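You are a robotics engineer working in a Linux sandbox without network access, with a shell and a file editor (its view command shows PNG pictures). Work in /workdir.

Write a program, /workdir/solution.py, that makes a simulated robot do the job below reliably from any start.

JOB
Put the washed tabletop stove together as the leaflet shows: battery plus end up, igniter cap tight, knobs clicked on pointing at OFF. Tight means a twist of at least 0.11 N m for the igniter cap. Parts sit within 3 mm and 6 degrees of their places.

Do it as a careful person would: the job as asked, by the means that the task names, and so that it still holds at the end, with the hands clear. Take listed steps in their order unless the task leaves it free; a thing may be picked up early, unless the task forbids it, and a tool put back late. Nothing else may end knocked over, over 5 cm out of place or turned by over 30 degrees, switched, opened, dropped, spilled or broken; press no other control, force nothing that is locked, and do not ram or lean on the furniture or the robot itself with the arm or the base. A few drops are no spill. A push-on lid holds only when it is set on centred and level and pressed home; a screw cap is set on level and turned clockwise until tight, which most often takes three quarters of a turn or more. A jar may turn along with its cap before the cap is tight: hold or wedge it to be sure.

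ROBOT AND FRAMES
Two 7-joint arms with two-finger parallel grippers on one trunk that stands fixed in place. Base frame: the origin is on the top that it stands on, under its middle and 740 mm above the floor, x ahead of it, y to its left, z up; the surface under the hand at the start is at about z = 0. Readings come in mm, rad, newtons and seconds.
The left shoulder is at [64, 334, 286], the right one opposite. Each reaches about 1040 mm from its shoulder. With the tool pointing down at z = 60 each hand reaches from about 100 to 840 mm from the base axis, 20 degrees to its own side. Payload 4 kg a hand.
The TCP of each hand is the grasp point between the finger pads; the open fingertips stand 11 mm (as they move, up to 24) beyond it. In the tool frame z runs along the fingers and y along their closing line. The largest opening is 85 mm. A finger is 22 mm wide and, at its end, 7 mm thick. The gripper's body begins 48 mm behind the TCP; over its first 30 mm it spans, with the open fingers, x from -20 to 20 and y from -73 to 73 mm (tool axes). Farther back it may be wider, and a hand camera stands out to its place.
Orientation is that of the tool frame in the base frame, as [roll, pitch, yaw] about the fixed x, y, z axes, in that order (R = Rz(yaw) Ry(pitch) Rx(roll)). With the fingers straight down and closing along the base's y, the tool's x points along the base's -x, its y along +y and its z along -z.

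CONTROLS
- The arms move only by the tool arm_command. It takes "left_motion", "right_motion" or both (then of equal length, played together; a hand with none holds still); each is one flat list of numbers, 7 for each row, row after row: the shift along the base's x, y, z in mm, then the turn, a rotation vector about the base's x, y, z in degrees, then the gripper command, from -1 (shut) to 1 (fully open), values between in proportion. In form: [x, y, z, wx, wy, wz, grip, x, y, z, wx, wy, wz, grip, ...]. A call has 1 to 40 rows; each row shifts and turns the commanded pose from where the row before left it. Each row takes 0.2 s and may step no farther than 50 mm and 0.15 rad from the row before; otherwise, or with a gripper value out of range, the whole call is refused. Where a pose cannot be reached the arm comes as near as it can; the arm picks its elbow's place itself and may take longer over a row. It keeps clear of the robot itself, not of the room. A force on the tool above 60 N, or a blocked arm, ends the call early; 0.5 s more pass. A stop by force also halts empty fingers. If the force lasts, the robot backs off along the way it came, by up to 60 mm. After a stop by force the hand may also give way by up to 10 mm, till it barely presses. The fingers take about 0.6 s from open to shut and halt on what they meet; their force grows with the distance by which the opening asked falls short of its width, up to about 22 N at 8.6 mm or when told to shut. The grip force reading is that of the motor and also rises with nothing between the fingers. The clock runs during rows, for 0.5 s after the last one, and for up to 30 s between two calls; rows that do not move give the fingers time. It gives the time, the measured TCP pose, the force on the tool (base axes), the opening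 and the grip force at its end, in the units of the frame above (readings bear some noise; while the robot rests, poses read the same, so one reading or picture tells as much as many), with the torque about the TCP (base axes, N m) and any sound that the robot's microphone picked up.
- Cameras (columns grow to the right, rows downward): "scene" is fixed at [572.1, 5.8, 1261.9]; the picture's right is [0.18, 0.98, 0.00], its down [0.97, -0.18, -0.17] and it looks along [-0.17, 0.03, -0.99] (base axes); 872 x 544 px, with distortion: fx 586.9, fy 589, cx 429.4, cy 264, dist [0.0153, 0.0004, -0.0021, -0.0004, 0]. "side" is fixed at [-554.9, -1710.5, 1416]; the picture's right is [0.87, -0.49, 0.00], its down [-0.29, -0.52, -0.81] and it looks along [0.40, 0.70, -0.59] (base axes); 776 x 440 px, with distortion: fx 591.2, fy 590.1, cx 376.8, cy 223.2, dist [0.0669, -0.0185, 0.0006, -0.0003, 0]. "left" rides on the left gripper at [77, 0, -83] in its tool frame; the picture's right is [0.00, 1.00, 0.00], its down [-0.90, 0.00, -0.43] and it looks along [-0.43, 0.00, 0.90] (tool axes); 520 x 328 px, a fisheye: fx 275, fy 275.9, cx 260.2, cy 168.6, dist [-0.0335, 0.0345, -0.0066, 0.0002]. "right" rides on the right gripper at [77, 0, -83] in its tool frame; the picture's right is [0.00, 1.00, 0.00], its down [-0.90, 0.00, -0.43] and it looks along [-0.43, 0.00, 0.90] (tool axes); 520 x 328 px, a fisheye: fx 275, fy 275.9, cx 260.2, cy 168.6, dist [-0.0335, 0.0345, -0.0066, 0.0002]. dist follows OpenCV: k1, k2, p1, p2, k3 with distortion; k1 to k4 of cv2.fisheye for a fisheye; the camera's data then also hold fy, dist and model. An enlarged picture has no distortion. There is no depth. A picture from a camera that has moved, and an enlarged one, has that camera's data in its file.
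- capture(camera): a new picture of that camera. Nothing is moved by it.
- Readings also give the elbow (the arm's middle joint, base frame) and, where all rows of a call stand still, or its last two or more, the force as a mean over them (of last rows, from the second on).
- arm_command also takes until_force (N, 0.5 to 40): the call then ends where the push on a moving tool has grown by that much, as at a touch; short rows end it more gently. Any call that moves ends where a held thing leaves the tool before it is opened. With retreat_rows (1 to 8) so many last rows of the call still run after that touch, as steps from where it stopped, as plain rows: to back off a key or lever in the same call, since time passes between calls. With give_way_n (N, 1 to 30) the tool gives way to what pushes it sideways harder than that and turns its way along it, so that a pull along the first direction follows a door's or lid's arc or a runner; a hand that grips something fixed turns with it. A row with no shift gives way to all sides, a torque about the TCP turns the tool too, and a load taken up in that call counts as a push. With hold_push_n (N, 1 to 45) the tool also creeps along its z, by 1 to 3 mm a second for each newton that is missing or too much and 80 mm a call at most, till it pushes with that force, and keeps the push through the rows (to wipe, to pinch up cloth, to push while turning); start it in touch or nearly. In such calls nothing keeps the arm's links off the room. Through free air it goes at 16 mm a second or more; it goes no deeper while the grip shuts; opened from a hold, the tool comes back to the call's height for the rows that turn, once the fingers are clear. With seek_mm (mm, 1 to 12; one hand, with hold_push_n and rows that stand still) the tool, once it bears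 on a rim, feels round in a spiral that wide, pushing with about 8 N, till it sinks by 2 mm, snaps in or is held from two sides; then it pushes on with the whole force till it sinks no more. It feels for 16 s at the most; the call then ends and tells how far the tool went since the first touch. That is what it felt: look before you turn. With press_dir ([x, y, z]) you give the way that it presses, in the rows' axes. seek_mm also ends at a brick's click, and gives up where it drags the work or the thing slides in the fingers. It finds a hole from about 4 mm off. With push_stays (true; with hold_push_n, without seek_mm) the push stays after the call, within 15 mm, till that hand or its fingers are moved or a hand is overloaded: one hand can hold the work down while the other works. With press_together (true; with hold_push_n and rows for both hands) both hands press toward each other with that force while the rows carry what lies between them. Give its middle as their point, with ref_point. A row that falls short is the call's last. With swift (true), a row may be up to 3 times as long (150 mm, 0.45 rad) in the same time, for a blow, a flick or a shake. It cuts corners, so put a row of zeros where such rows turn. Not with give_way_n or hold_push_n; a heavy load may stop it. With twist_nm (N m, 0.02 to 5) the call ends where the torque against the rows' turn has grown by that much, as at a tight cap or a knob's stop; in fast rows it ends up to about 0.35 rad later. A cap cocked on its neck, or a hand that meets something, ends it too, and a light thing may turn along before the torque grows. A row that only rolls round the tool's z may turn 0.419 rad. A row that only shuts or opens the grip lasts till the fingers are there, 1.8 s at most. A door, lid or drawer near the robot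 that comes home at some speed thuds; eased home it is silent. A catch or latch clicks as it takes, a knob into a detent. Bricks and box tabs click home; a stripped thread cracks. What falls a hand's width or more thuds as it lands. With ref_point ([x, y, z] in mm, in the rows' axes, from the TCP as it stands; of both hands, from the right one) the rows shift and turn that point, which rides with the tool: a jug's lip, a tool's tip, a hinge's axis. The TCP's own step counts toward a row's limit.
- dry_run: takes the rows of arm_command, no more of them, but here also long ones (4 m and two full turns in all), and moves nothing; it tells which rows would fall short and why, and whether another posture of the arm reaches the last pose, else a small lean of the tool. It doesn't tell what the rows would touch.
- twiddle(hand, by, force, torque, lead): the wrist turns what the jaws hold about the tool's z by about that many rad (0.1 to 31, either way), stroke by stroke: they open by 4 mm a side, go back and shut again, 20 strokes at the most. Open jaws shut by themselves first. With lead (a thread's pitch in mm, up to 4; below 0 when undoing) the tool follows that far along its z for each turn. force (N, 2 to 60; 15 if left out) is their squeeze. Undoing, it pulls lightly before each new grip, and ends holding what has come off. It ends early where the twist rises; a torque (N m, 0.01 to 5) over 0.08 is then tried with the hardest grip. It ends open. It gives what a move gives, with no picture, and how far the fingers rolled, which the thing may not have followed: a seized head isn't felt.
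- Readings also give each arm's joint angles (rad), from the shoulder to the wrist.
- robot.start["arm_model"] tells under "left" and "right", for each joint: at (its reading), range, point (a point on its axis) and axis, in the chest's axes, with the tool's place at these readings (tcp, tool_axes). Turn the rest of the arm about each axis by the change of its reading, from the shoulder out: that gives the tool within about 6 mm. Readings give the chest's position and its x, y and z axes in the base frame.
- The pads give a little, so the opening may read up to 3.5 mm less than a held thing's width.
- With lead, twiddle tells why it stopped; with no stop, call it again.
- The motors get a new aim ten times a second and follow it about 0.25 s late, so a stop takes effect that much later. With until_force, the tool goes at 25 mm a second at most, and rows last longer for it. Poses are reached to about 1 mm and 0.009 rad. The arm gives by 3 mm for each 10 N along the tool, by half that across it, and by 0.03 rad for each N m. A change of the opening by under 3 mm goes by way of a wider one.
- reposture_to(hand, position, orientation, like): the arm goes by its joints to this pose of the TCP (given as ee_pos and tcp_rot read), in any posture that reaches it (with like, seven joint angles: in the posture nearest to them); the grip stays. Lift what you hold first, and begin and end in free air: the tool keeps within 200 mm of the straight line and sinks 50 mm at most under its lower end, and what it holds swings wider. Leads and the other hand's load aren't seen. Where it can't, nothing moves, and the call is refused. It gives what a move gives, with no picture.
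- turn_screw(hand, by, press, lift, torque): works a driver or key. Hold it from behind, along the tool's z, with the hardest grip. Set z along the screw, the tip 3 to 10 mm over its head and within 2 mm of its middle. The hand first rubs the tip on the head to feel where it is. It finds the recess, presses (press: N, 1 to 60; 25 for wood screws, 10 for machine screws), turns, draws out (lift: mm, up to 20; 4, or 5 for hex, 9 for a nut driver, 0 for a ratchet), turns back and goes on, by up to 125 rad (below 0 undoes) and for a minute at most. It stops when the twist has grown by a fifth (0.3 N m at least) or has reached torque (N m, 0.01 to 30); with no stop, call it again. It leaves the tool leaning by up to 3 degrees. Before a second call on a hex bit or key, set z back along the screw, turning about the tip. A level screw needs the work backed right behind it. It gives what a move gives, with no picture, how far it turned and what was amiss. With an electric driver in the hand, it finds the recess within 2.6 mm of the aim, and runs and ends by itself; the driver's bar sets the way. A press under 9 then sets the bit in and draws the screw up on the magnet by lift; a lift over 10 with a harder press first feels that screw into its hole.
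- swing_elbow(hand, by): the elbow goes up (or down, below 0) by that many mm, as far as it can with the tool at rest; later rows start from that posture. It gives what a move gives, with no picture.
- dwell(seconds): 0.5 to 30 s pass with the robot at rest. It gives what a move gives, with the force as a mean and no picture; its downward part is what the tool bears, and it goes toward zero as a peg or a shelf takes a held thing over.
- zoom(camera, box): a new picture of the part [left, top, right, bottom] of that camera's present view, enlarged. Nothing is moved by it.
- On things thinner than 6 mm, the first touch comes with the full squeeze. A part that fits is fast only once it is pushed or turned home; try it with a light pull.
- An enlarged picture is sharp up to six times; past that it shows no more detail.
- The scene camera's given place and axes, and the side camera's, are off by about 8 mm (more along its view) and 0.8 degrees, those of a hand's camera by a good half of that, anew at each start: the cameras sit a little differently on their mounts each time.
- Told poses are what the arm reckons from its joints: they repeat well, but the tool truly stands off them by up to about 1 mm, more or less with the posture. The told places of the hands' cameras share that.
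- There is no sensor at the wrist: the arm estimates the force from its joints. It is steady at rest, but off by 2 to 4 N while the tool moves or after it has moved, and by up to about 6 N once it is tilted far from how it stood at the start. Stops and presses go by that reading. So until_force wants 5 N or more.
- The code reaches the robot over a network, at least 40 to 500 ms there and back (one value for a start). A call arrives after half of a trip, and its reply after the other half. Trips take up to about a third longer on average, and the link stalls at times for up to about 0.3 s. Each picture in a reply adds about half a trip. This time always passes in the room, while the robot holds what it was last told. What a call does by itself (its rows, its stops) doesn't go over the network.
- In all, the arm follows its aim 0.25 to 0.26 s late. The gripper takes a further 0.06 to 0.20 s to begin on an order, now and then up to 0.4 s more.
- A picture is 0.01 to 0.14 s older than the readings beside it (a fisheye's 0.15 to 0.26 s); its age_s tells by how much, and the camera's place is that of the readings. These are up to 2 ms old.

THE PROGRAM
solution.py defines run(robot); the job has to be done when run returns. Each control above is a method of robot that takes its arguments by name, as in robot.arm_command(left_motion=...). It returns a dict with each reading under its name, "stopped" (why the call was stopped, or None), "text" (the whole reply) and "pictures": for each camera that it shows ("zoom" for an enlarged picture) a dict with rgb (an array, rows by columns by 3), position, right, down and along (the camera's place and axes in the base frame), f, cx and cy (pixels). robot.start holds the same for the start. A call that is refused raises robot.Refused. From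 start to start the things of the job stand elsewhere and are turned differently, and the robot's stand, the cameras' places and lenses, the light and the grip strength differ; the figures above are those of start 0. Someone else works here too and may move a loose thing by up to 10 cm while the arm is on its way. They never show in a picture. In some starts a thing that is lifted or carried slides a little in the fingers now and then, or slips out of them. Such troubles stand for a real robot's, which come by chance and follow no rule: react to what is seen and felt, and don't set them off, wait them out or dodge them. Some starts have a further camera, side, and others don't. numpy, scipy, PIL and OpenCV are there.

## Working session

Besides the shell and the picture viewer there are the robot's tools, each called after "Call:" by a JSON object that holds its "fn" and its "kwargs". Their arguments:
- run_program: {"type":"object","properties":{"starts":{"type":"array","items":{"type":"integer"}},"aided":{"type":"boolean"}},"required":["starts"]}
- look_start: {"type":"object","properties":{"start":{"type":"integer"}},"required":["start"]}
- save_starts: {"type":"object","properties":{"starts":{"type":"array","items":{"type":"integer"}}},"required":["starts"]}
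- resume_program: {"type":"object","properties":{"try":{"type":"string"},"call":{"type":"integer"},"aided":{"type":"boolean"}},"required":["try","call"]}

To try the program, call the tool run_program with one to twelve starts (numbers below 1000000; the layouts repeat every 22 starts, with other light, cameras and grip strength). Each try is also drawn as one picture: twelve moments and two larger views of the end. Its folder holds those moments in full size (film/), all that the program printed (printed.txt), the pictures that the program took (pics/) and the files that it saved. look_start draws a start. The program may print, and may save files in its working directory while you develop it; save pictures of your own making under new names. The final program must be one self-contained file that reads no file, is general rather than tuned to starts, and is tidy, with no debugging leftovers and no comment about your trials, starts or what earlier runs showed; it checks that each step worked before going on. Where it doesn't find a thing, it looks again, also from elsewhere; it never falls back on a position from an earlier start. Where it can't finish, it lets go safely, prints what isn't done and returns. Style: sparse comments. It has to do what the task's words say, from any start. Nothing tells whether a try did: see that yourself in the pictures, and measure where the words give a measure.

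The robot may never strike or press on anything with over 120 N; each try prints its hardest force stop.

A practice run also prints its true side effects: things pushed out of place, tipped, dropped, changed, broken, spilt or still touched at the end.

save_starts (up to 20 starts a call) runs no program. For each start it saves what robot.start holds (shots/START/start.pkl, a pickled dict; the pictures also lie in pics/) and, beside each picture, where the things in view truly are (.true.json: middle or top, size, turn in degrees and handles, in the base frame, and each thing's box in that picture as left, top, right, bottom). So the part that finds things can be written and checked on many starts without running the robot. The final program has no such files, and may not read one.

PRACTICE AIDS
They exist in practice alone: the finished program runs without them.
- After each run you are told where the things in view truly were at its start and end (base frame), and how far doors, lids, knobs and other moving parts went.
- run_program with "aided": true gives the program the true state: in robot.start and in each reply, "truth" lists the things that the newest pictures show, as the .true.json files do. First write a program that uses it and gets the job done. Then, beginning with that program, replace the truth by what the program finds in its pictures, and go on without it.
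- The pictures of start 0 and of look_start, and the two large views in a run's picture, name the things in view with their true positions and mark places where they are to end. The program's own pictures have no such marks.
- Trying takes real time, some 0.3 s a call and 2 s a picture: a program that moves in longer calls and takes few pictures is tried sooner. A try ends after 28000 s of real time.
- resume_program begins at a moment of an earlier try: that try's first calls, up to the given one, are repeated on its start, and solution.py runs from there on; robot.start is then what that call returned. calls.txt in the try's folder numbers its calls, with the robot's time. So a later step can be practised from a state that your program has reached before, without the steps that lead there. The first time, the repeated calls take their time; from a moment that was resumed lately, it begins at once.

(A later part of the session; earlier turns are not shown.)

```bash
cat /tmp/pt.txt
```

```text
 1 0 t=379 cpu=15 repos=1 arms=50 sup:L0.5/12 bez:R1.3/32 **kno:L0.5/12
 1 1 t=358 cpu=14 repos=0 arms=28 hea:R0.4/12 bez:L1.0/12 **kno:L0.4
 1 2 t=234 cpu=11 repos=1 arms=3 pan:L0.6/22 hea:R0.4/12 TROUBLE the left arm is in the way
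 1 2 ('right', [(array([290., 523., 190.]), array([ 0.6,  0.1,  0.1,  2.1, -0. ,  0.9,  0. ])), (array([191., 304., 137.]), array([ 1.2,  1. ,  0.4,  0.9, -0.3,  1.3,  0.6]))])
 1 3 t=280 cpu=11 repos=1 arms=-1 TROUBLE the left arm finds no free way
 1 3 ('right', [(array([197., 706., 200.]), array([ 0.5,  0.5,  1. ,  1.8, -0.5,  1.1,  0.5])), (array([232., 306., 154.]), array([ 1.5,  1. , -0.5,  0.8,  0.4,  1.4,  0.3]))])
 1 4 t=370 cpu=38 repos=1 arms=-10 hea:R0.4/12 rin:R0.3/12 rin:L0.4/12 bat:R2.5/45 bez:R1.1/12 bez:R1.0/22 **kno:R0.1
 1 4 ('right', [(array([580., 330., 200.]), array([-0.4,  0.7,  0.8,  1.4, -0.5,  1.3,  0.4])), (array([323., 284., 107.]), array([ 1.1,  1. ,  0.1,  0.8, -0.1,  1.3,  0.6]))])
 1 5 t=375 cpu=19 repos=2 arms=20 hea:L0.4/12 rin:R1.2/32 bat:R0.6/12 bez:R0.7/12 **kno:L1.2/22
 1 6 t=347 cpu=20 repos=0 arms=40 hea:L0.5/12 bez:L0.9/12 bez:L0.7/12 **kno:L0.8 kno:R0.7
 1 7 t=336 cpu=28 repos=0 arms=22 hea:L0.4/12 hea:L0.7/12 sup:L0.4/12 bat:R0.7/12 bez:R0.7/12 **kno:L0.3 TROUBLE the left arm finds no free way
 1 8 t=277 cpu=13 repos=0 arms=57 sup:L0.6/12 bez:R0.6 TROUBLE the left arm finds no free way
 1 9 t=302 cpu=15 repos=0 arms=-30 sup:L0.5/12 bez:R0.8/12 TROUBLE the left arm finds no free way
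 1 9 ('right', [(array([210., 590., 190.]), array([ 0.1,  0.3,  1.1,  2.1, -0.3,  0.9,  0.4])), (array([207., 231., 192.]), array([ 1.3,  0.9,  0.1,  0.8, -0.2,  1.6, -0.4]))])
 1 10 t=373 cpu=18 repos=2 arms=35 hea:R0.4/12 hea:R1.9/42n sup:L0.5/12 bat:R0.9/22 bez:L0.7/12 **kno:L0.3
 1 11 t=328 cpu=20 repos=0 arms=-32 pan:L0.4/12 hea:R0.9/32 rin:R0.4/12 bat:R0.6/12 bez:L0.7/12 kno:R0.9
 1 11 ('right', [(array([290., 523., 190.]), array([-0.2,  0.2,  1. ,  2.1, -0.3,  0.9,  0.3])), (array([191., 295., 182.]), array([ 1.2,  0.9,  0.4,  0.9, -0.3,  1.4,  0.5]))])
 1 12 t=110 cpu=5 repos=0 arms=45 hea:L0.7/22 rin:L0.3/12 rin:L0.4/12 TROUBLE the left arm finds no free way
 1 13 t=339 cpu=15 repos=1 arms=26 bez:R0.5
 1 14 t=356 cpu=17 repos=0 arms=24 hea:R0.5/12 sup:L0.4/12 bat:R2.0/45 **kno:L0.8/12
 1 15 t=359 cpu=16 repos=1 arms=24 bez:L0.8/12 **kno:L0.7/12
 1 16 t=370 cpu=16 repos=1 arms=5 rin:L0.4/12 **kno:L0.6
 1 16 ('left', [(array([ 184., -371.,   90.]), array([-1.3,  1. , -0.2,  0.9,  0.1,  1. ,  0.5])), (array([  60., -850.,  200.]), array([-1.1,  0.8, -1. ,  1.4,  0.6,  1.3, -0.5]))])
 1 17 t=331 cpu=14 repos=0 arms=26 hea:L0.4/12 kno:R0.8
 1 18 t=327 cpu=26 repos=1 arms=29 hea:R0.9/32 rin:R0.6/12 cap:R0.4/12 bat:R0.7/12 bez:R1.1/22
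 1 19 t=363 cpu=20 repos=1 arms=32 pan:L0.6/12 hea:L0.4/12 bez:R0.7/12 bez:L1.3/22 **kno:R1.8/32
 1 20 t=335 cpu=13 repos=0 arms=40 bez:L1.1/12 bez:L1.2/22 kno:R0.5
 1 21 t=330 cpu=13 repos=0 arms=35 hea:L0.7/22 sup:L0.4/12 bez:R1.0/22 kno:R1.0
```

```bash
cd /workdir; sed -n '/STATE/,$p' runs/013_start4/log.txt | cut -c1-230; grep -E "heard|sight_load|is_seated|TROUBLE" runs/013_start0/log.txt runs/013_start10/log.txt -h | grep -v "not to be seen" | cut -c1-200
```

```text
 26    51 STATE drip pan
 26    51 next_move == left drip pan [472.5 356.6   0. ] y-0.6 t0.0 s0.91 cost 0.01 lean 0 open 17 final True goal [384.  -55.1  68. ] 
 27    55     8r L  [462.3 298.2  94.2] F [-0.5 -0.5 -1.3] Tz -0.04 op 17.2  
 28    55 spot_again True drip pan [473.2 356.    0.1] y-0.6 t0.0 s0.91 sc 0.85 TRUE d[-0.8 -0.   0.1] y4.0 t0 z[0.0, 16.0] #18
 29    57     3r L  [461.6 296.8  59.7] F [-0.9  0.7 -1.4] Tz 0.06 op 17.2  
 30    59     6r L {'until_force': 8} [462.1 296.8  29.5] F [ 1.   0.3 -1.4] Tz 0.01 op 17.2  
 31    60     1r L  [462.  296.9  30.2] F [ 1.6 -0.3 -1.7] Tz -0.06 op 4.0  
 32    61     3r L  [462.  296.6  53.8] F [-0.3 -0.2 -2.3] Tz 0.02 op 4.0  
 33    64     10r R  [ 571.9 -239.5  199.9] F [-0.5  1.   0.1] Tz -0.03 op 85.2  
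 34    68     15r L  [336.1 -90.4 149.9] F [ 0.5  0.1 -1.5] Tz -0.01 op 4.0  
 35    68 sight_load  drip pan sc 0.91 t0.7 slid [ 0.6  0.6  0.8 -0.4 -0.1  0.5] TRUE d[-0.8  0.5 -0. ] y-39.0 t1 z[118.0, 136.0] #19
 35    68 sight_stove [0.11, 0.2, 0.02, -0.0, 0.0, 0.01] #19
 36    70     4r L  [335.6 -89.8 127.6] F [ 0.6 -0.9 -1.8] Tz -0.05 op 4.0  
 37    72     8r L {'until_force': 8} [335.8 -90.   98.2] F [-0.3 -0.1  1. ] Tz -0.01 op 4.0  
 37    72 lower -0.029130378018038527 
 38    73     1r L  [335.7 -90.   96.7] F [ 0.   0.1 -1.5] Tz 0.00 op 12.0  
 39    75     5r L  [336.1 -89.6 161.9] F [ 0.   0.2 -0.7] Tz 0.06 op 12.0  
 40    75 sight_stove [-0.0, 0.28, 0.04, -0.0, 0.0, -0.0] #20
 40    75 is_seated True drip pan sc 0.86 off [ 0.3  0.1 -0.1  0.   0.  -0. ] TRUE d[-0.7  0.  -0.1] y-39.0 t0 z[68.0, 84.0] #20
 40    75 STATE drip pan
 40    75 next_move == right drip pan [287.  333.5   0. ] y-0.6 t0.0 s0.92 cost 0.04 lean 0 open 17 final True goal [174.1 -60.4  68. ] 
 41    85     13r L  [454.1 260.6 200.3] F [ 0.9 -0.2 -2.2] Tz 0.01 op 12.0  
 42    90     22r R  [236.3 299.   95.4] F [-0.9 -0.4 -0.5] Tz -0.06 op 17.2  right hand out of reach, approached as far as the arm can: row 20 (row 20: the arm would meet the other arm; short by 16.0 mm and 0.017 rad)
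 43    90 spot_again True drip pan [289.8 333.6   0.3] y-0.6 t0.0 s0.92 sc 0.94 TRUE d[0.8 0.6 0.3] y165.0 t0 z[0.0, 16.0] #21
 44    92     3r R  [233.9 313.2  60.2] F [-0.1  0.1 -0.3] Tz -0.01 op 17.2  
 45    94     7r R {'until_force': 8} [232.6 314.5  30.8] F [0.9 0.5 0.8] Tz 0.04 op 17.2  
 46    96     1r R  [232.7 313.7  30.3] F [-0.4  0.3  0.9] Tz 0.02 op 2.8  
 47    97     2r R  [232.8 313.9  55.1] F [ 0.4  0.8 -2. ] Tz -0.12 op 2.8  
 48   101     4r L  [459.5 330.  200.2] F [ 1.1 -1.4 -0.4] Tz 0.02 op 12.0  
 49   102     15r R  [232.9 314.   54.2] F [0.3 0.9 0. ] Tz 0.01 op 2.8  right hand out of reach, approached as far as the arm can: row 1 (row 1: the arm would meet the other arm; short by 27.0 mm and 0.0 rad)
 50   102 sight_load  drip pan sc 0.72 t0.8 slid [-0.4 -0.3  1.2  0.7 -0.   0.1] TRUE d[1.4 0.4 0.1] y166.0 t1 z[22.0, 40.0] #22
 50   102 sight_stove [0.0, 0.0, 0.0, 0.0, 0.0, 0.0] #22
 51   112     37r R  [166.7  85.5 119.7] F [-0.3  1.2  0. ] Tz -0.12 op 2.8 STOP stopped in row 27 (right hand): the arm was blocked; the com stops so far: 1
 52   120     40r R {'until_force': 8} [115.8 -75.6 120.8] F [1.4 5.  1.4] Tz 0.25 op 2.8  stops so far: 1
 53   122     6r R {'until_force': 8} [115.6 -74.1 109.3] F [ 0.4  1.8 -1.1] Tz -0.02 op 2.8 STOP stopped in row 5 (right hand): the force on the tool changed stops so far: 1
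 53   122 lower 10.993877789726469 
 54   124     7r R  [117.1 -79.7 141.9] F [-1.  -0.2 -1.6] Tz -0.01 op 2.8  stops so far: 1
 55   124 sight_load  drip pan sc 0.90 t3.7 slid [ 1.2 -0.4  0.1  0.5  3.8 -0.4] TRUE d[ 0.3 -0.2  0.6] y166.0 t4 z[107.0, 134.0] #23
 55   124 sight_stove [0.3, -0.14, 0.05, 0.0, 0.0, 0.0] #23
 56   126     4r R  [118.  -80.2 127.6] F [-1.2  1.2  0.1] Tz -0.10 op 2.8  stops so far: 1
 57   128     8r R {'until_force': 8} [117.6 -78.9 109.6] F [-0.6  1.5  0.4] Tz -0.11 op 2.8 STOP stopped in row 7 (right hand): the force on the tool changed stops so far: 1
 57   128 lower 12.176819578195861 
 58   138     3r R {'hold_push_n': 9, 'seek_mm': 3, 'press_dir': [0, 0, -1]} [118.3 -75.8 102.3] F [0.  1.6 1.4] Tz -0.03 op 2.8 STOP stopped in row 3 (right hand): it sank and bears again, or i the right tool went since the first
 59   140     7r R  [118.2 -79.8 141. ] F [ 0.3  0.4 -1.3] Tz -0.12 op 2.8  stops so far: 1
 60   140 sight_load  drip pan sc 0.93 t9.4 slid [-0.6 -0.5 -1.5  0.1 -5.5  0.1] TRUE d[0.  0.8 0.4] y166.0 t9 z[99.0, 143.0] #24
 60   140 sight_stove [0.13, -0.01, 0.07, -0.0, -0.0, 0.0] #24
 61   142     4r R  [117.9 -81.8 126.5] F [-0.9  1.2  0.5] Tz -0.08 op 2.8  stops so far: 1
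 62   144     8r R {'until_force': 8} [118.7 -81.7 118.3] F [-0.9  0.7 -0.6] Tz -0.20 op 2.8 STOP stopped in row 5 (right hand): the force on the tool changed stops so far: 1
 62   144 lower 22.03253861604496 
 63   149     3r R {'hold_push_n': 9, 'seek_mm': 4, 'press_dir': [0, 0, -1]} [116.6 -81.  106.5] F [-1.2  1.   2.1] Tz -0.07 op 2.8 STOP stopped in row 3 (right hand): it sank and bears again, or i the right tool went since the fi
 64   151     7r R  [118.6 -82.  139.6] F [-0.4  0.9 -1.5] Tz -0.09 op 2.8  stops so far: 1
 64   151 TROUBLE the drip pan does not go down onto its seat
 65   152     3r R {'until_force': 12} [118.2 -82.2 156.8] F [-0.4  1.4  0. ] Tz -0.16 op 2.8  stops so far: 1
 66   155     3r L  [459.6 329.8 200.2] F [ 1.4 -0.3 -1. ] Tz 0.06 op 12.0  stops so far: 1
 67   155 REFUSED reposture_to it found no way there; nothing moved
 68   158     27r R {'until_force': 6} [118.5 -82.3 117.3] F [ 0.9  1.3 -0.1] Tz -0.03 op 2.8 STOP stopped in row 10 (right hand): the force on the tool change stops so far: 1
 69   159     1r R  [118.3 -82.3 117. ] F [0.6 1.3 0.7] Tz -0.05 op 12.0  stops so far: 1
 70   161     4r R  [118.4 -82.2 154. ] F [-0.8  0.9 -0.1] Tz -0.05 op 12.0  stops so far: 1
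 71   162     2r L  [459.5 329.6 229.9] F [ 0.5 -0.4 -2.3] Tz -0.03 op 12.0  stops so far: 1
 72   163     1r R  [118.4 -82.3 154. ] F [-0.4  1.  -0.2] Tz -0.05 op 12.0  stops so far: 1
 72   163 END cpu 32 pics 25
 31    52 TROUBLE the fingers missed the drip pan
 43    72 sight_load  drip pan sc 0.83 t0.4 slid [ 0.8  0.7 -0.1 -0.6 -0.   1.3] TRUE d[-0.1  0.2  0.3] y157.0 t0 z[118.0, 135.0] #18
 48    78 is_seated True drip pan sc 0.90 off [ 0.4  0.2 -0.2 -0.1  0.1  0. ] TRUE d[-0.   0.  -0.2] y157.0 t0 z[68.0, 84.0] #19
 56    93 sight_load  drip pan sc 0.89 t0.3 slid [-0.3  0.5  0.5 -0.5  0.1 -0.6] TRUE d[-0.7  0.2  0.2] y-101.0 t1 z[118.0, 135.0] #21
 61   100 is_seated True drip pan sc 0.79 off [ 0.3 -0.7 -0.3  0.1  0.  -0. ] TRUE d[-0.2  0.  -0.3] y-101.0 t0 z[68.0, 84.0] #22
 68   111 TROUBLE the left arm was stopped: stopped in row 3 (left hand): the held thing left the tool; the commanded pose is now the measured one
 79   126 sight_load  burner head sc 0.72 t0.2 slid [ 0.3  0.2  1.  -0.1 -0.2 -0.1] TRUE d[ 0.3 -0.2 -0.2] y-89.0 t0 z[118.0, 143.0] #26
 84   133 is_seated True burner head sc 0.93 off [ 0.5 -0.6  0.4  0.1  0.5  0.1] TRUE d[ 0.1  0.1 -0.1] y-89.0 t0 z[73.0, 98.0] #27
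 93   156 sight_load  burner head sc 0.57 t0.2 slid [0.5 0.1 0.3 0.3 0.1 0. ] TRUE d[-0.2  0.2 -0.1] y-89.0 t0 z[118.0, 143.0] #29
 98   163 is_seated True burner head sc 0.93 off [ 0.8  0.2  0.4 -0.1  0.4  0.1] TRUE d[ 0.5  0.  -0.1] y-89.0 t0 z[73.0, 98.0] #30
107   182 sight_load  flame ring sc 0.94 t0.2 slid [ 0.1 -0.  -0.1  0.  -0.2 -0.2] TRUE d[-1.3  0.4  0.9] y-38.0 t0 z[125.0, 138.0] #32
112   189 is_seated True flame ring sc 0.99 off [ 0.2 -0.8  0.3 -0.1  0.1  0. ] TRUE d[-0.3 -0.1 -0.2] y-39.0 t0 z[93.0, 106.0] #33
121   208 sight_load  flame ring sc 0.93 t0.2 slid [-0.3  0.1  1.3  0.2 -0.1  0.2] TRUE d[-0.6 -0.2 -0.3] y64.0 t0 z[125.0, 138.0] #35
126   215 is_seated True flame ring sc 0.97 off [ 1.2 -0.  -0.1  0.   0.4  0. ] TRUE d[-0.2 -0.3 -0.6] y64.0 t0 z[93.0, 106.0] #36
136   233 sight_load  burner cap sc 0.96 t0.2 slid [-0.2  0.   0.4 -0.2 -0.2 -0.2] TRUE d[-1.1 -0.2  0.5] y-52.0 t1 z[132.0, 145.0] #38
141   239 is_seated True burner cap sc 0.97 off [ 0.4 -0.7  0.5 -0.5  0.5  0. ] TRUE d[-0.1  1.   0.5] y-52.0 t0 z[100.0, 112.0] #39
149   253 sight_load  burner cap sc 0.90 t0.5 slid [ 0.2 -0.2  0.1 -0.1 -0.4  0.1] TRUE d[-0.3  0.1 -0.6] y-51.0 t1 z[132.0, 145.0] #41
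154   259 is_seated True burner cap sc 0.93 off [ 1.   0.8 -0.2 -0.4  0.1  0. ] TRUE d[-0.5  0.6 -0.2] y-51.0 t0 z[100.0, 112.0] #42
163   274 sight_load  pan support sc 0.63 t0.7 slid [-0.   0.3  0.4 -0.1  0.2 -0.4] TRUE d[-0.6  0.7 -0.6] y1.0 t1 z[140.0, 202.0] #44
168   282 is_seated True pan support sc 0.75 off [ 0.9 -0.3  0.  -0.1 -0.2 -0.4] TRUE d[ 0.3  0.5 -0.2] y1.0 t0 z[68.0, 128.0] #45
176   296 sight_load  pan support sc 0.69 t1.1 slid [ 1.6  0.3  0.5 -0.2  1.2 -0.3] TRUE d[-0.2  0.7 -0.1] y-179.0 t2 z[137.0, 203.0] #47
181   304 is_seated True pan support sc 0.66 off [ 0.8 -0.3 -0.  -0.1 -0.2 -0.2] TRUE d[ 0.2  0.5 -0.2] y-179.0 t0 z[68.0, 128.0] #48
190   322 sight_load  wok ring sc 0.59 t0.5 slid [ 0.4 -0.4  1.3  0.8  0.1 -0.5] TRUE d[-0.3 -0.1  1.1] y2.0 t1 z[152.0, 195.0] #50
195   328 is_seated True wok ring sc 0.82 off [ 0.3 -0.6  0.5 -0.2 -0.3 -0.1] TRUE d[-0.4  0.2  0.5] y1.0 t0 z[120.0, 160.0] #51
203   344 sight_load  battery sc 0.95 t0.2 slid [ 0.1  0.3 -0.2 -0.3 -0.   0.2] TRUE d[-0.5 -0.2  0.3] y-105.0 t0 z[120.0, 170.0] #53
208   351 is_seated False battery sc 0.14 off [-0.4  0.  -0.  -0.4  0.4  0. ] TRUE d[-0.7 -0.4 -0. ] y-108.0 t0 z[52.0, 102.0] #54
210   354 TROUBLE the battery is no longer where it was
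 36    57 sight_load  drip pan sc 0.88 t0.9 slid [-0.2  0.3  0.4 -0.5 -0.2  0.1] TRUE d[0.1 0.4 0. ] y113.0 t1 z[116.0, 135.0] #21
 41    63 is_seated True drip pan sc 0.84 off [-0.6  0.1 -0.3 -0.2  0.1  0. ] TRUE d[-0.2  0.4 -0.3] y113.0 t0 z[68.0, 84.0] #22
 49    78 sight_load  drip pan sc 0.87 t0.7 slid [-1.5  0.6  0.5 -0.6 -0.  -1.5] TRUE d[0.3 0.7 0.2] y51.0 t1 z[117.0, 135.0] #24
 54    86 is_seated True drip pan sc 0.72 off [ 0.1 -0.2 -0.4 -0.1  0.   0. ] TRUE d[ 0.4  0.  -0.4] y51.0 t0 z[68.0, 84.0] #25
 63   108 sight_load  burner head sc 0.91 t0.2 slid [-0.2  0.1  0.1 -0.2 -0.2  0.1] TRUE d[ 0.9 -0.7  0.5] y-90.0 t0 z[118.0, 143.0] #27
 68   115 is_seated True burner head sc 0.95 off [ 0.5 -0.3  0.6 -0.3  0.2  0. ] TRUE d[0.9 0.  0.1] y-90.0 t0 z[73.0, 98.0] #28
 78   134 sight_load  burner head sc 0.93 t0.2 slid [ 0.4 -0.  -0.3  0.1 -0.2  0.1] TRUE d[0.3 0.5 0.2] y-90.0 t0 z[117.0, 142.0] #30
 83   141 is_seated True burner head sc 0.95 off [-0.2 -0.3  0.8 -0.1  0.3  0.2] TRUE d[ 0.3 -0.   0.3] y-89.0 t0 z[73.0, 98.0] #31
 94   175 sight_load  flame ring sc 0.95 t0.2 slid [-1.1  0.   0.7  0.2 -0.1 -0. ] TRUE d[0.1 0.4 0.5] y-10.0 t0 z[125.0, 138.0] #33
 99   182 is_seated True flame ring sc 0.95 off [ 0.5 -0.2  0.3 -0.1  0.6  0. ] TRUE d[-0.1  0.  -0.2] y-11.0 t0 z[93.0, 106.0] #34
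107   194 sight_load  flame ring sc 0.98 t0.3 slid [-0.8  0.1  0.6 -0.1 -0.3 -0. ] TRUE d[ 0.1  0.2 -0.2] y-100.0 t0 z[124.0, 137.0] #36
112   200 is_seated True flame ring sc 0.97 off [ 0.5 -0.   0.6 -0.2  0.   0. ] TRUE d[ 0.9 -0.8  0.1] y-100.0 t0 z[93.0, 106.0] #37
121   218 sight_load  burner cap sc 0.96 t0.3 slid [ 0.1  0.1  0.1 -0.2 -0.3 -0.1] TRUE d[ 0.4  0.6 -0.2] y68.0 t1 z[132.0, 145.0] #39
126   224 is_seated True burner cap sc 0.94 off [ 0.7 -0.4  0.4  0.3  0.4  0. ] TRUE d[1.  0.8 0.4] y68.0 t0 z[100.0, 112.0] #40
134   236 sight_load  burner cap sc 0.95 t4.0 slid [ 0.9  0.2 -1.5  0.1  3.9  0.3] TRUE d[0.9 0.5 2.3] y125.0 t1 z[132.0, 145.0] #42
139   242 is_seated True burner cap sc 0.96 off [-0.3 -0.3  0.2 -0.3  0.4  0. ] TRUE d[ 0.2 -0.   0.2] y125.0 t0 z[100.0, 112.0] #43
148   258 sight_load  pan support sc 0.60 t0.2 slid [ 0.6  0.  -0.7 -0.1  0.1 -0.1] TRUE d[ 0.5 -0.2 -0.4] y0.0 t0 z[142.0, 202.0] #45
153   266 is_seated True pan support sc 0.71 off [ 0.5  0.1  0.1 -0.1 -0.1 -0.3] TRUE d[-0.2  0.4 -0.1] y0.0 t0 z[68.0, 128.0] #46
161   280 sight_load  pan support sc 0.69 t0.3 slid [ 0.3  0.   0.5 -0.1 -0.1  0.1] TRUE d[ 0.1  0.6 -0.2] y0.0 t0 z[141.0, 201.0] #48
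166   289 is_seated True pan support sc 0.76 off [ 0.3  0.2 -0.2 -0.  -0.2  0.1] TRUE d[ 0.5  0.5 -0.4] y0.0 t0 z[68.0, 128.0] #49
174   305 sight_load  wok ring sc 0.64 t0.6 slid [ 0.2 -0.6  1.7  1.1  0.2 -0.3] TRUE d[0.1 0.6 0.1] y91.0 t1 z[152.0, 195.0] #51
179   312 is_seated True wok ring sc 0.69 off [ 0.3  0.4 -0.1  0.4  0.5  0.2] TRUE d[ 0.7  0.5 -0.1] y90.0 t0 z[120.0, 160.0] #52
188   330 sight_load  battery sc 0.96 t0.1 slid [-0.3  0.1  0.3 -0.3  0.  -0.5] TRUE d[-0.   0.3  0.1] y97.0 t0 z[121.0, 171.0] #54
193   337 is_seated False battery sc 0.15 off [ 0.6 -0.3 -0.2 -0.5  0.3  0. ] TRUE d[ 0.  -0.9 -0.2] y98.0 t0 z[52.0, 102.0] #55
195   341 TROUBLE the battery is no longer where it was
```

View /workdir/runs/013_start4/film.png

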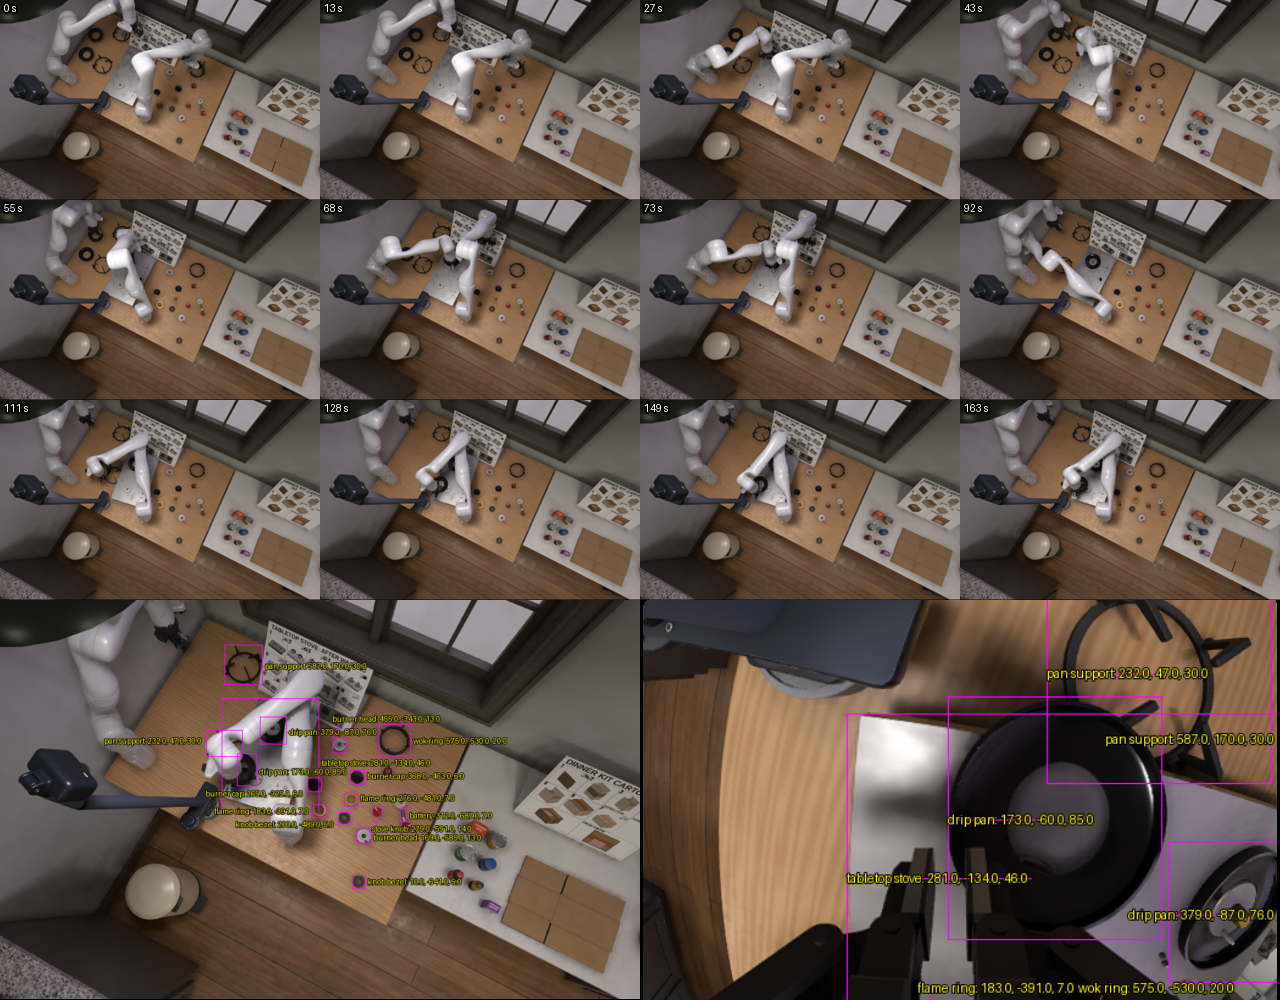

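```bash
cd /workdir; wc -l dev/p*.py dev/harness.py; cat dev/p1_geom.py
```

```text
  273 dev/p1_geom.py
  318 dev/p2_vision.py
  281 dev/p3_arm.py
  295 dev/p4_scene.py
  429 dev/p5_job.py
   47 dev/plan_test.py
  121 dev/harness.py
 1764 total
"""Puts the washed tabletop stove together in the order of its leaflet.

Lengths are in mm, angles in degrees (joints in rad), poses are 4 x 4 matrices in the base frame.
"""
from collections import namedtuple
from contextlib import suppress
from functools import lru_cache
from itertools import islice, product

import cv2
import numpy as np
from numpy.linalg import inv, norm
from scipy.spatial.transform import Rotation


# ---------------------------------------------------------------- poses

def shift(x=0.0, y=0.0, z=0.0):
    pose = np.eye(4)
    pose[:3, 3] = x, y, z
    return pose


def turn(axis, degrees):
    i, j = {'x': (1, 2), 'y': (2, 0), 'z': (0, 1)}[axis]
    c, s = np.cos(np.radians(degrees)), np.sin(np.radians(degrees))
    pose = np.eye(4)
    pose[i, i], pose[i, j], pose[j, i], pose[j, j] = c, -s, s, c
    return pose


def pose_of(position, axes):
    pose = shift(*position)
    pose[:3, :3] = axes
    return pose


def nudged(pose, step):
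    """The pose after a shift and a rotation vector about its own origin, both in base axes."""
    return pose_of(pose[:3, 3] + step[:3], cv2.Rodrigues(np.radians(step[3:]))[0] @ pose[:3, :3])


def step_between(a, b):
    return np.r_[b[:3, 3] - a[:3, 3], Rotation.from_matrix(b[:3, :3] @ a[:3, :3].T).as_rotvec(degrees=True)]


def carried(pose, points):
    """Moves rows of x, y, z; further columns (a radius) stay."""
    out = np.array(points, float)
    out[..., :3] = out[..., :3] @ pose[:3, :3].T + pose[:3, 3]
    return out


def wrap(angle, period=360):
    return (angle + period / 2) % period - period / 2


def bearing(vector):
    return np.degrees(np.arctan2(vector[1], vector[0]))


def yaw_of(pose):
    return bearing(pose[:3, 1]) - 90


def tilt_of(pose):
    return np.degrees(np.arccos(np.clip(pose[2, 2], -1, 1)))


def apart(a, b):
    return norm(a[:2, 3] - b[:2, 3])


def around(radius, z, count=24):
    a = np.linspace(0, 2 * np.pi, count, endpoint=False)
    return np.c_[radius * np.cos(a), radius * np.sin(a), np.full(count, z)]


# ---------------------------------------------------------------- shapes

def circle(radius, z, x=0.0, y=0.0):
    """Edges are rows of a point and its tangent."""
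    unit = around(1, 0, int(np.clip(2.5 * radius, 20, 100)))
    return np.c_[unit * radius + [x, y, z], -unit[:, 1], unit[:, 0], unit[:, 2]]


def outline(*corners, spacing=2.0):
    parts = []
    for a, b in zip(np.array(corners[:-1], float), np.array(corners[1:], float)):
        count = int(max(3, norm(b - a) / spacing))
        t = np.linspace(0, 1, count + 2)[1:-1, None]
        parts.append(np.c_[a + t * (b - a), np.tile((b - a) / norm(b - a), (count, 1))])
    return np.vstack(parts)


def rectangle(x0, x1, y0, y1, z, spacing=2.0):
    return outline((x0, y0, z), (x1, y0, z), (x1, y1, z), (x0, y1, z), (x0, y0, z), spacing=spacing)


def moved_edges(pose, edges):
    return np.c_[carried(pose, edges[:, :3]), edges[:, 3:] @ pose[:3, :3].T]


class Shape:
    """A body of upright tubes (x, y, bore, radius, z0, z1) and boxes (yaw, x0, x1, y0, y1, z0, z1).

    Rims, sides and paints look the same at any yaw; marks and mark paints show the yaw.
    """

    def __init__(self, tubes=(), boxes=(), rims=(), marks=(), sides=(), paints=(), mark_paints=()):
        self.tubes = np.array(tubes, float).reshape(-1, 6)
        self.boxes = np.array(boxes, float).reshape(-1, 7)
        self.rims = np.vstack([np.zeros((0, 6)), *rims])
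        self.marks = np.vstack([np.zeros((0, 6)), *marks])
        self.sides, self.paints, self.mark_paints = sides, list(paints), list(mark_paints)
        reach = np.r_[np.hypot(*self.tubes[:, :2].T) + self.tubes[:, 3],
                      np.hypot(abs(self.boxes[:, 1:3]).max(1), abs(self.boxes[:, 3:5]).max(1))]
        self.radius = reach.max(initial=0)
        self.height = np.r_[self.tubes[:, 5], self.boxes[:, 6]].max(initial=0)
        self.reach = np.hypot(self.radius, self.height / 2 - self.boxes[:, 5].min(initial=0)) + 2

    def distance(self, points):
        x, y, z = (points[..., i, None] for i in range(3))
        cx, cy, bore, radius, z0, z1 = self.tubes.T
        r = np.hypot(x - cx, y - cy)
        to_tubes = [np.maximum(r - radius, np.where(bore > 0, bore, -1e3) - r), np.maximum(z0 - z, z - z1)]
        yaw, x0, x1, y0, y1, z0, z1 = self.boxes.T
        c, s = np.cos(np.radians(yaw)), np.sin(np.radians(yaw))
        u, v = c * x + s * y, c * y - s * x
        to_boxes = [np.maximum(x0 - u, u - x1), np.maximum(y0 - v, v - y1), np.maximum(z0 - z, z - z1)]
        signed = [norm(np.maximum(d, 0), axis=0) + np.minimum(np.max(d, axis=0), 0) for d in (to_tubes, to_boxes)]
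        return np.concatenate(signed, -1).min(-1, initial=1e3)

    def edges(self, eye=(0, 0), marks=True):
        parts = [self.rims, self.marks] if marks else [self.rims]
        for x, y, radius, z0, z1 in self.sides:
            towards = np.arctan2(eye[1] - y, eye[0] - x)
            spread = np.arccos(radius / max(radius, np.hypot(eye[0] - x, eye[1] - y)))
            for a in (towards - spread, towards + spread):
                foot = x + radius * np.cos(a), y + radius * np.sin(a)
                parts.append(outline((*foot, z0), (*foot, z1), spacing=1.5))
        return np.vstack(parts)


class Thing:
    def __init__(self, kind, pose, shape=None):
        self.kind, self.pose, self.shape = kind, pose, shape or SHAPES[kind]
        self.score, self.view, self.fitted = 0.0, None, False

    def distance(self, points):
        return self.shape.distance(carried(inv(self.pose), points))

    def middle(self):
        return carried(self.pose, [0, 0, self.shape.height / 2])


DECK = 68.0
BURNERS = ((-105, 30), (105, 30))
STEMS = ((-105, -90), (105, -90))
TUBE = (0, -90)
AXES, DIAGONALS = (0, 90, 180, 270), (45, 135, 225, 315)
PEGS = [carried(shift(*burner) @ turn('z', 45), [r, side, 0])[:2]
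        for burner in BURNERS for r in (-78, 78) for side in (-6.6, 6.6)]


def spokes(angles, radii, z):
    return np.array([carried(turn('z', a), [r, 0, z]) for a in angles for r in radii])


SHAPES = {
    'drip pan': Shape(
        [(0, 0, 31, 61.6, 0, 4), (0, 0, 58, 62, 2, 16)],
        rims=[circle(62, 16), circle(61.6, 0), circle(31, 4), circle(31, 0)],
        paints=[('glossy', np.vstack([around(38, 4), around(50, 4)]))]),
    'burner head': Shape(
        [(0, 0, 8.6, 25.9, 0, 20.3), (0, 0, 10.8, 15.9, 20.3, 25)],
        rims=[circle(25.9, 20.3), circle(25.9, 0), circle(10.85, 25), circle(15.9, 25), circle(8.6, 20.6)],
        marks=[outline((-5.1, -25.4, 20.3), (-5.1, -18, 20.3), (5.1, -18, 20.3), (5.1, -25.4, 20.3), spacing=1)],
        paints=[('grey', around(22, 20.3)), ('grey', around(13, 25))]),
    'flame ring': Shape(
        [(0, 0, 17, 25, 0, 13)],
        rims=[circle(25, 13), circle(25, 0), circle(17.65, 13), circle(17, 0)],
        paints=[('brass', around(21.3, 13))]),
    'burner cap': Shape(
        [(0, 0, 0, 25.8, 6.3, 11.5), (0, 0, 0, 24, 6.3, 12), (0, 0, 0, 16, 0, 6.3)],
        rims=[circle(25.8, 11.3), circle(25.7, 6.3)],
        paints=[('glossy', np.vstack([around(20, 12), around(6, 12)]))]),
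    'pan support': Shape(
        [(0, 0, 63.8, 71.1, 0, 8)],
        [(a, r0, r1, -2.8, 2.8, z0, z1) for a in DIAGONALS
         for r0, r1, z0, z1 in ((30.5, 75.5, 50, 59.6), (67.5, 75.5, 0, 59), (67.5, 84, 0, 8.5))],
        rims=[circle(71.1, 7.8), circle(63.8, 7.8), circle(71.1, 0), circle(63.8, 0)],
        marks=[moved_edges(turn('z', a), e) for a in DIAGONALS
               for e in (rectangle(30.5, 74.7, -2.7, 2.7, 59.4, spacing=3), rectangle(78, 83.2, -2.7, 2.7, 8.4))],
        paints=[('dark', around(67.5, 8, 48))], mark_paints=[('dark', spokes(DIAGONALS, range(34, 74, 5), 60))]),
    'wok ring': Shape(
        [(0, 0, 52, 60, 0, 17)],
        [(a, r0, r1, -2.9, 2.9, z0, z1) for a in AXES for r0, r1, z0, z1 in ((54, 61, 17, 28), (58, 65, 28, 40))],
        rims=[circle(60.1, 17.1), circle(52, 17.1), circle(60.1, 0), circle(52, 0)],
        marks=[moved_edges(turn('z', a), e) for a in AXES
               for e in (rectangle(61, 65.7, -2.9, 2.9, 40), outline((60, -2.9, 17), (65.7, -2.9, 39.3)),
                         outline((60, 2.9, 17), (65.7, 2.9, 39.3)))],
        paints=[('dark', around(56, 17, 48))], mark_paints=[('dark', spokes(AXES, (62, 63.5, 65), 40))]),
    'battery': Shape(
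        [(0, 0, 0, 7, 0, 48.3), (0, 0, 0, 2.6, 48.3, 50)],
        rims=[circle(6.95, 48.3), circle(7, 34), circle(7, 0), circle(2.6, 50)[::2]], sides=[(0, 0, 7, 0, 36)],
        paints=[('green', np.vstack([around(7, z, 12) for z in (5, 12, 19, 25, 30)])),
                ('bare', np.vstack([around(7, 39, 12), around(7, 45, 12), around(5, 48.3, 12)]))]),
    'holder': Shape(
        [(0, 0, 0, 20, 0, 4), (0, 0, 7.7, 11.5, 4, 18)],
        rims=[circle(20, 4), circle(11.5, 18), circle(7.7, 17)],
        paints=[('grey', around(16, 4))]),
    'igniter cap': Shape(
        [(0, 0, 0, 16, 0, 27.5), (0, 0, 0, 10, 27.5, 30)],
        rims=[circle(15.9, 27.4), circle(15.9, 0), circle(10, 29.6)], sides=[(0, 0, 16.45, 3, 24)],
        paints=[('red', around(6, 30)), ('dark', around(13.3, 27.5))]),
    'bezel': Shape(
        [(0, 0, 8.7, 23, 0, 9)],
        rims=[circle(23, 9), circle(9.6, 9)],
        paints=[('mirror', around(16, 9))]),
    'knob': Shape(
        [(0, 0, 0, 18, 0, 12), (0, 0, 0, 17, 12, 13)], [(0, -4.3, 4.3, -16.8, 16.8, 12, 27.7)],
        rims=[circle(17, 12.9), circle(18, 0)], sides=[(0, 0, 18, 0, 11)],
        marks=[rectangle(-1.4, 1.4, 2.9, 15.2, 28.1, spacing=0.8), rectangle(-4.15, 4.15, -16.7, 16.7, 27.5)],
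        paints=[('red', around(13, 13))], mark_paints=[('pale', spokes([90], range(5, 14), 28.1))]),
    'burner': Shape(
        [(0, 0, 0, 30, DECK, 72), (0, 0, 0, 8, DECK, 90)],
        rims=[circle(29, 73), circle(30, DECK), circle(6, 91)], sides=[(0, 0, 8, 73, 88)],
        paints=[('pale', around(19, 73))]),
    'stove': Shape(
        [t for x, y in BURNERS for t in ((x, y, 0, 30, DECK, 72), (x, y, 0, 8, DECK, 90),
                                         (x, y - 22.5, 0, 2.5, DECK, 92))]
        + [t for x, y in STEMS for t in ((x, y, 0, 8, DECK, 77), (x, y, 0, 3, DECK, 86))]
        + [(*TUBE, 8, 11, DECK, 90)],
        [(0, -210, 210, -125, 125, 0, DECK)],
        marks=[rectangle(-210, 210, -125, 125, DECK, spacing=8), circle(11, 90, *TUBE), circle(11, DECK, *TUBE)]
        + [circle(r, z, x, y) for x, y in BURNERS for r, z in ((28.5, 73), (30, DECK), (6, 91), (8, 73))]
        + [circle(r, z, x, y) for x, y in STEMS for r, z in ((8, DECK), (7, 77.4), (2, 87))]
        + [circle(2.6, DECK, x, y)[::2] for x, y in PEGS],
        sides=[(x, y, 8, 73, 88) for x, y in BURNERS] + [(x, y, 3, 78, 85) for x, y in STEMS]
        + [(*TUBE, 11, DECK, 90)]),
    'leaflet': Shape(boxes=[(0, 0, 297, -210, 210, -4, 0)], marks=[rectangle(0, 297, -210, 210, 0, spacing=8)]),
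}


# ---------------------------------------------------------------- the hand

DOWN = turn('x', 180)


def tip_length(width):
    """How far the fingertips stand beyond the TCP; they swing on a parallel linkage."""
    return np.sqrt(57.15 ** 2 - (width / 2 - 6.3) ** 2) - 33.2


@lru_cache(None)
def hand_balls(width):
    """Balls (x, y, z, radius) in the tool frame that cover fingers, body, camera and wrist."""
    tip, half = tip_length(width), width / 2
    finger = [(x, half + 3.7, tip - back, 3.7) for x in (-7.3, 0, 7.3) for back in (3.7, 10, 17, 26, 34)]
    finger += [(0, half + 7, tip - back, 7) for back in (14, 23, 32)]
    finger += [(x, half + 14, tip - 47, 13) for x in (-5, 5)]
    finger += [(0, 33 + half / 2, -66, 21), (0, 20 + 0.6 * half, -42, 15), (0, 17, -68, 21)]
    body = [(0, 0, -100, 42), (0, 0, -135, 46), (-45, 0, -135, 32), (55, 0, -110, 16), (82, 0, -94, 22)]
    wrist = [(50, y, -170, 32) for y in (-25, 25)] + [(0, 0, z, 52) for z in (-180, -225, -270, -310)]
    return np.array([(x, side * y, z, r) for x, y, z, r in finger for side in (-1, 1)] + body + wrist, float)


def finger_shape(width):
    tip, half = tip_length(width), width / 2
    boxes = ((-11, 11, half, half + 7.5, tip - 38, tip), (-8, 8, half + 5, half + 15, tip - 40, tip - 7),
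             (-14, 14, half, half + 26, -70, tip - 38), (-20, 20, 0, 60, -90, -50))
    return Shape(boxes=[(a, *box) for a in (0, 180) for box in boxes])
```

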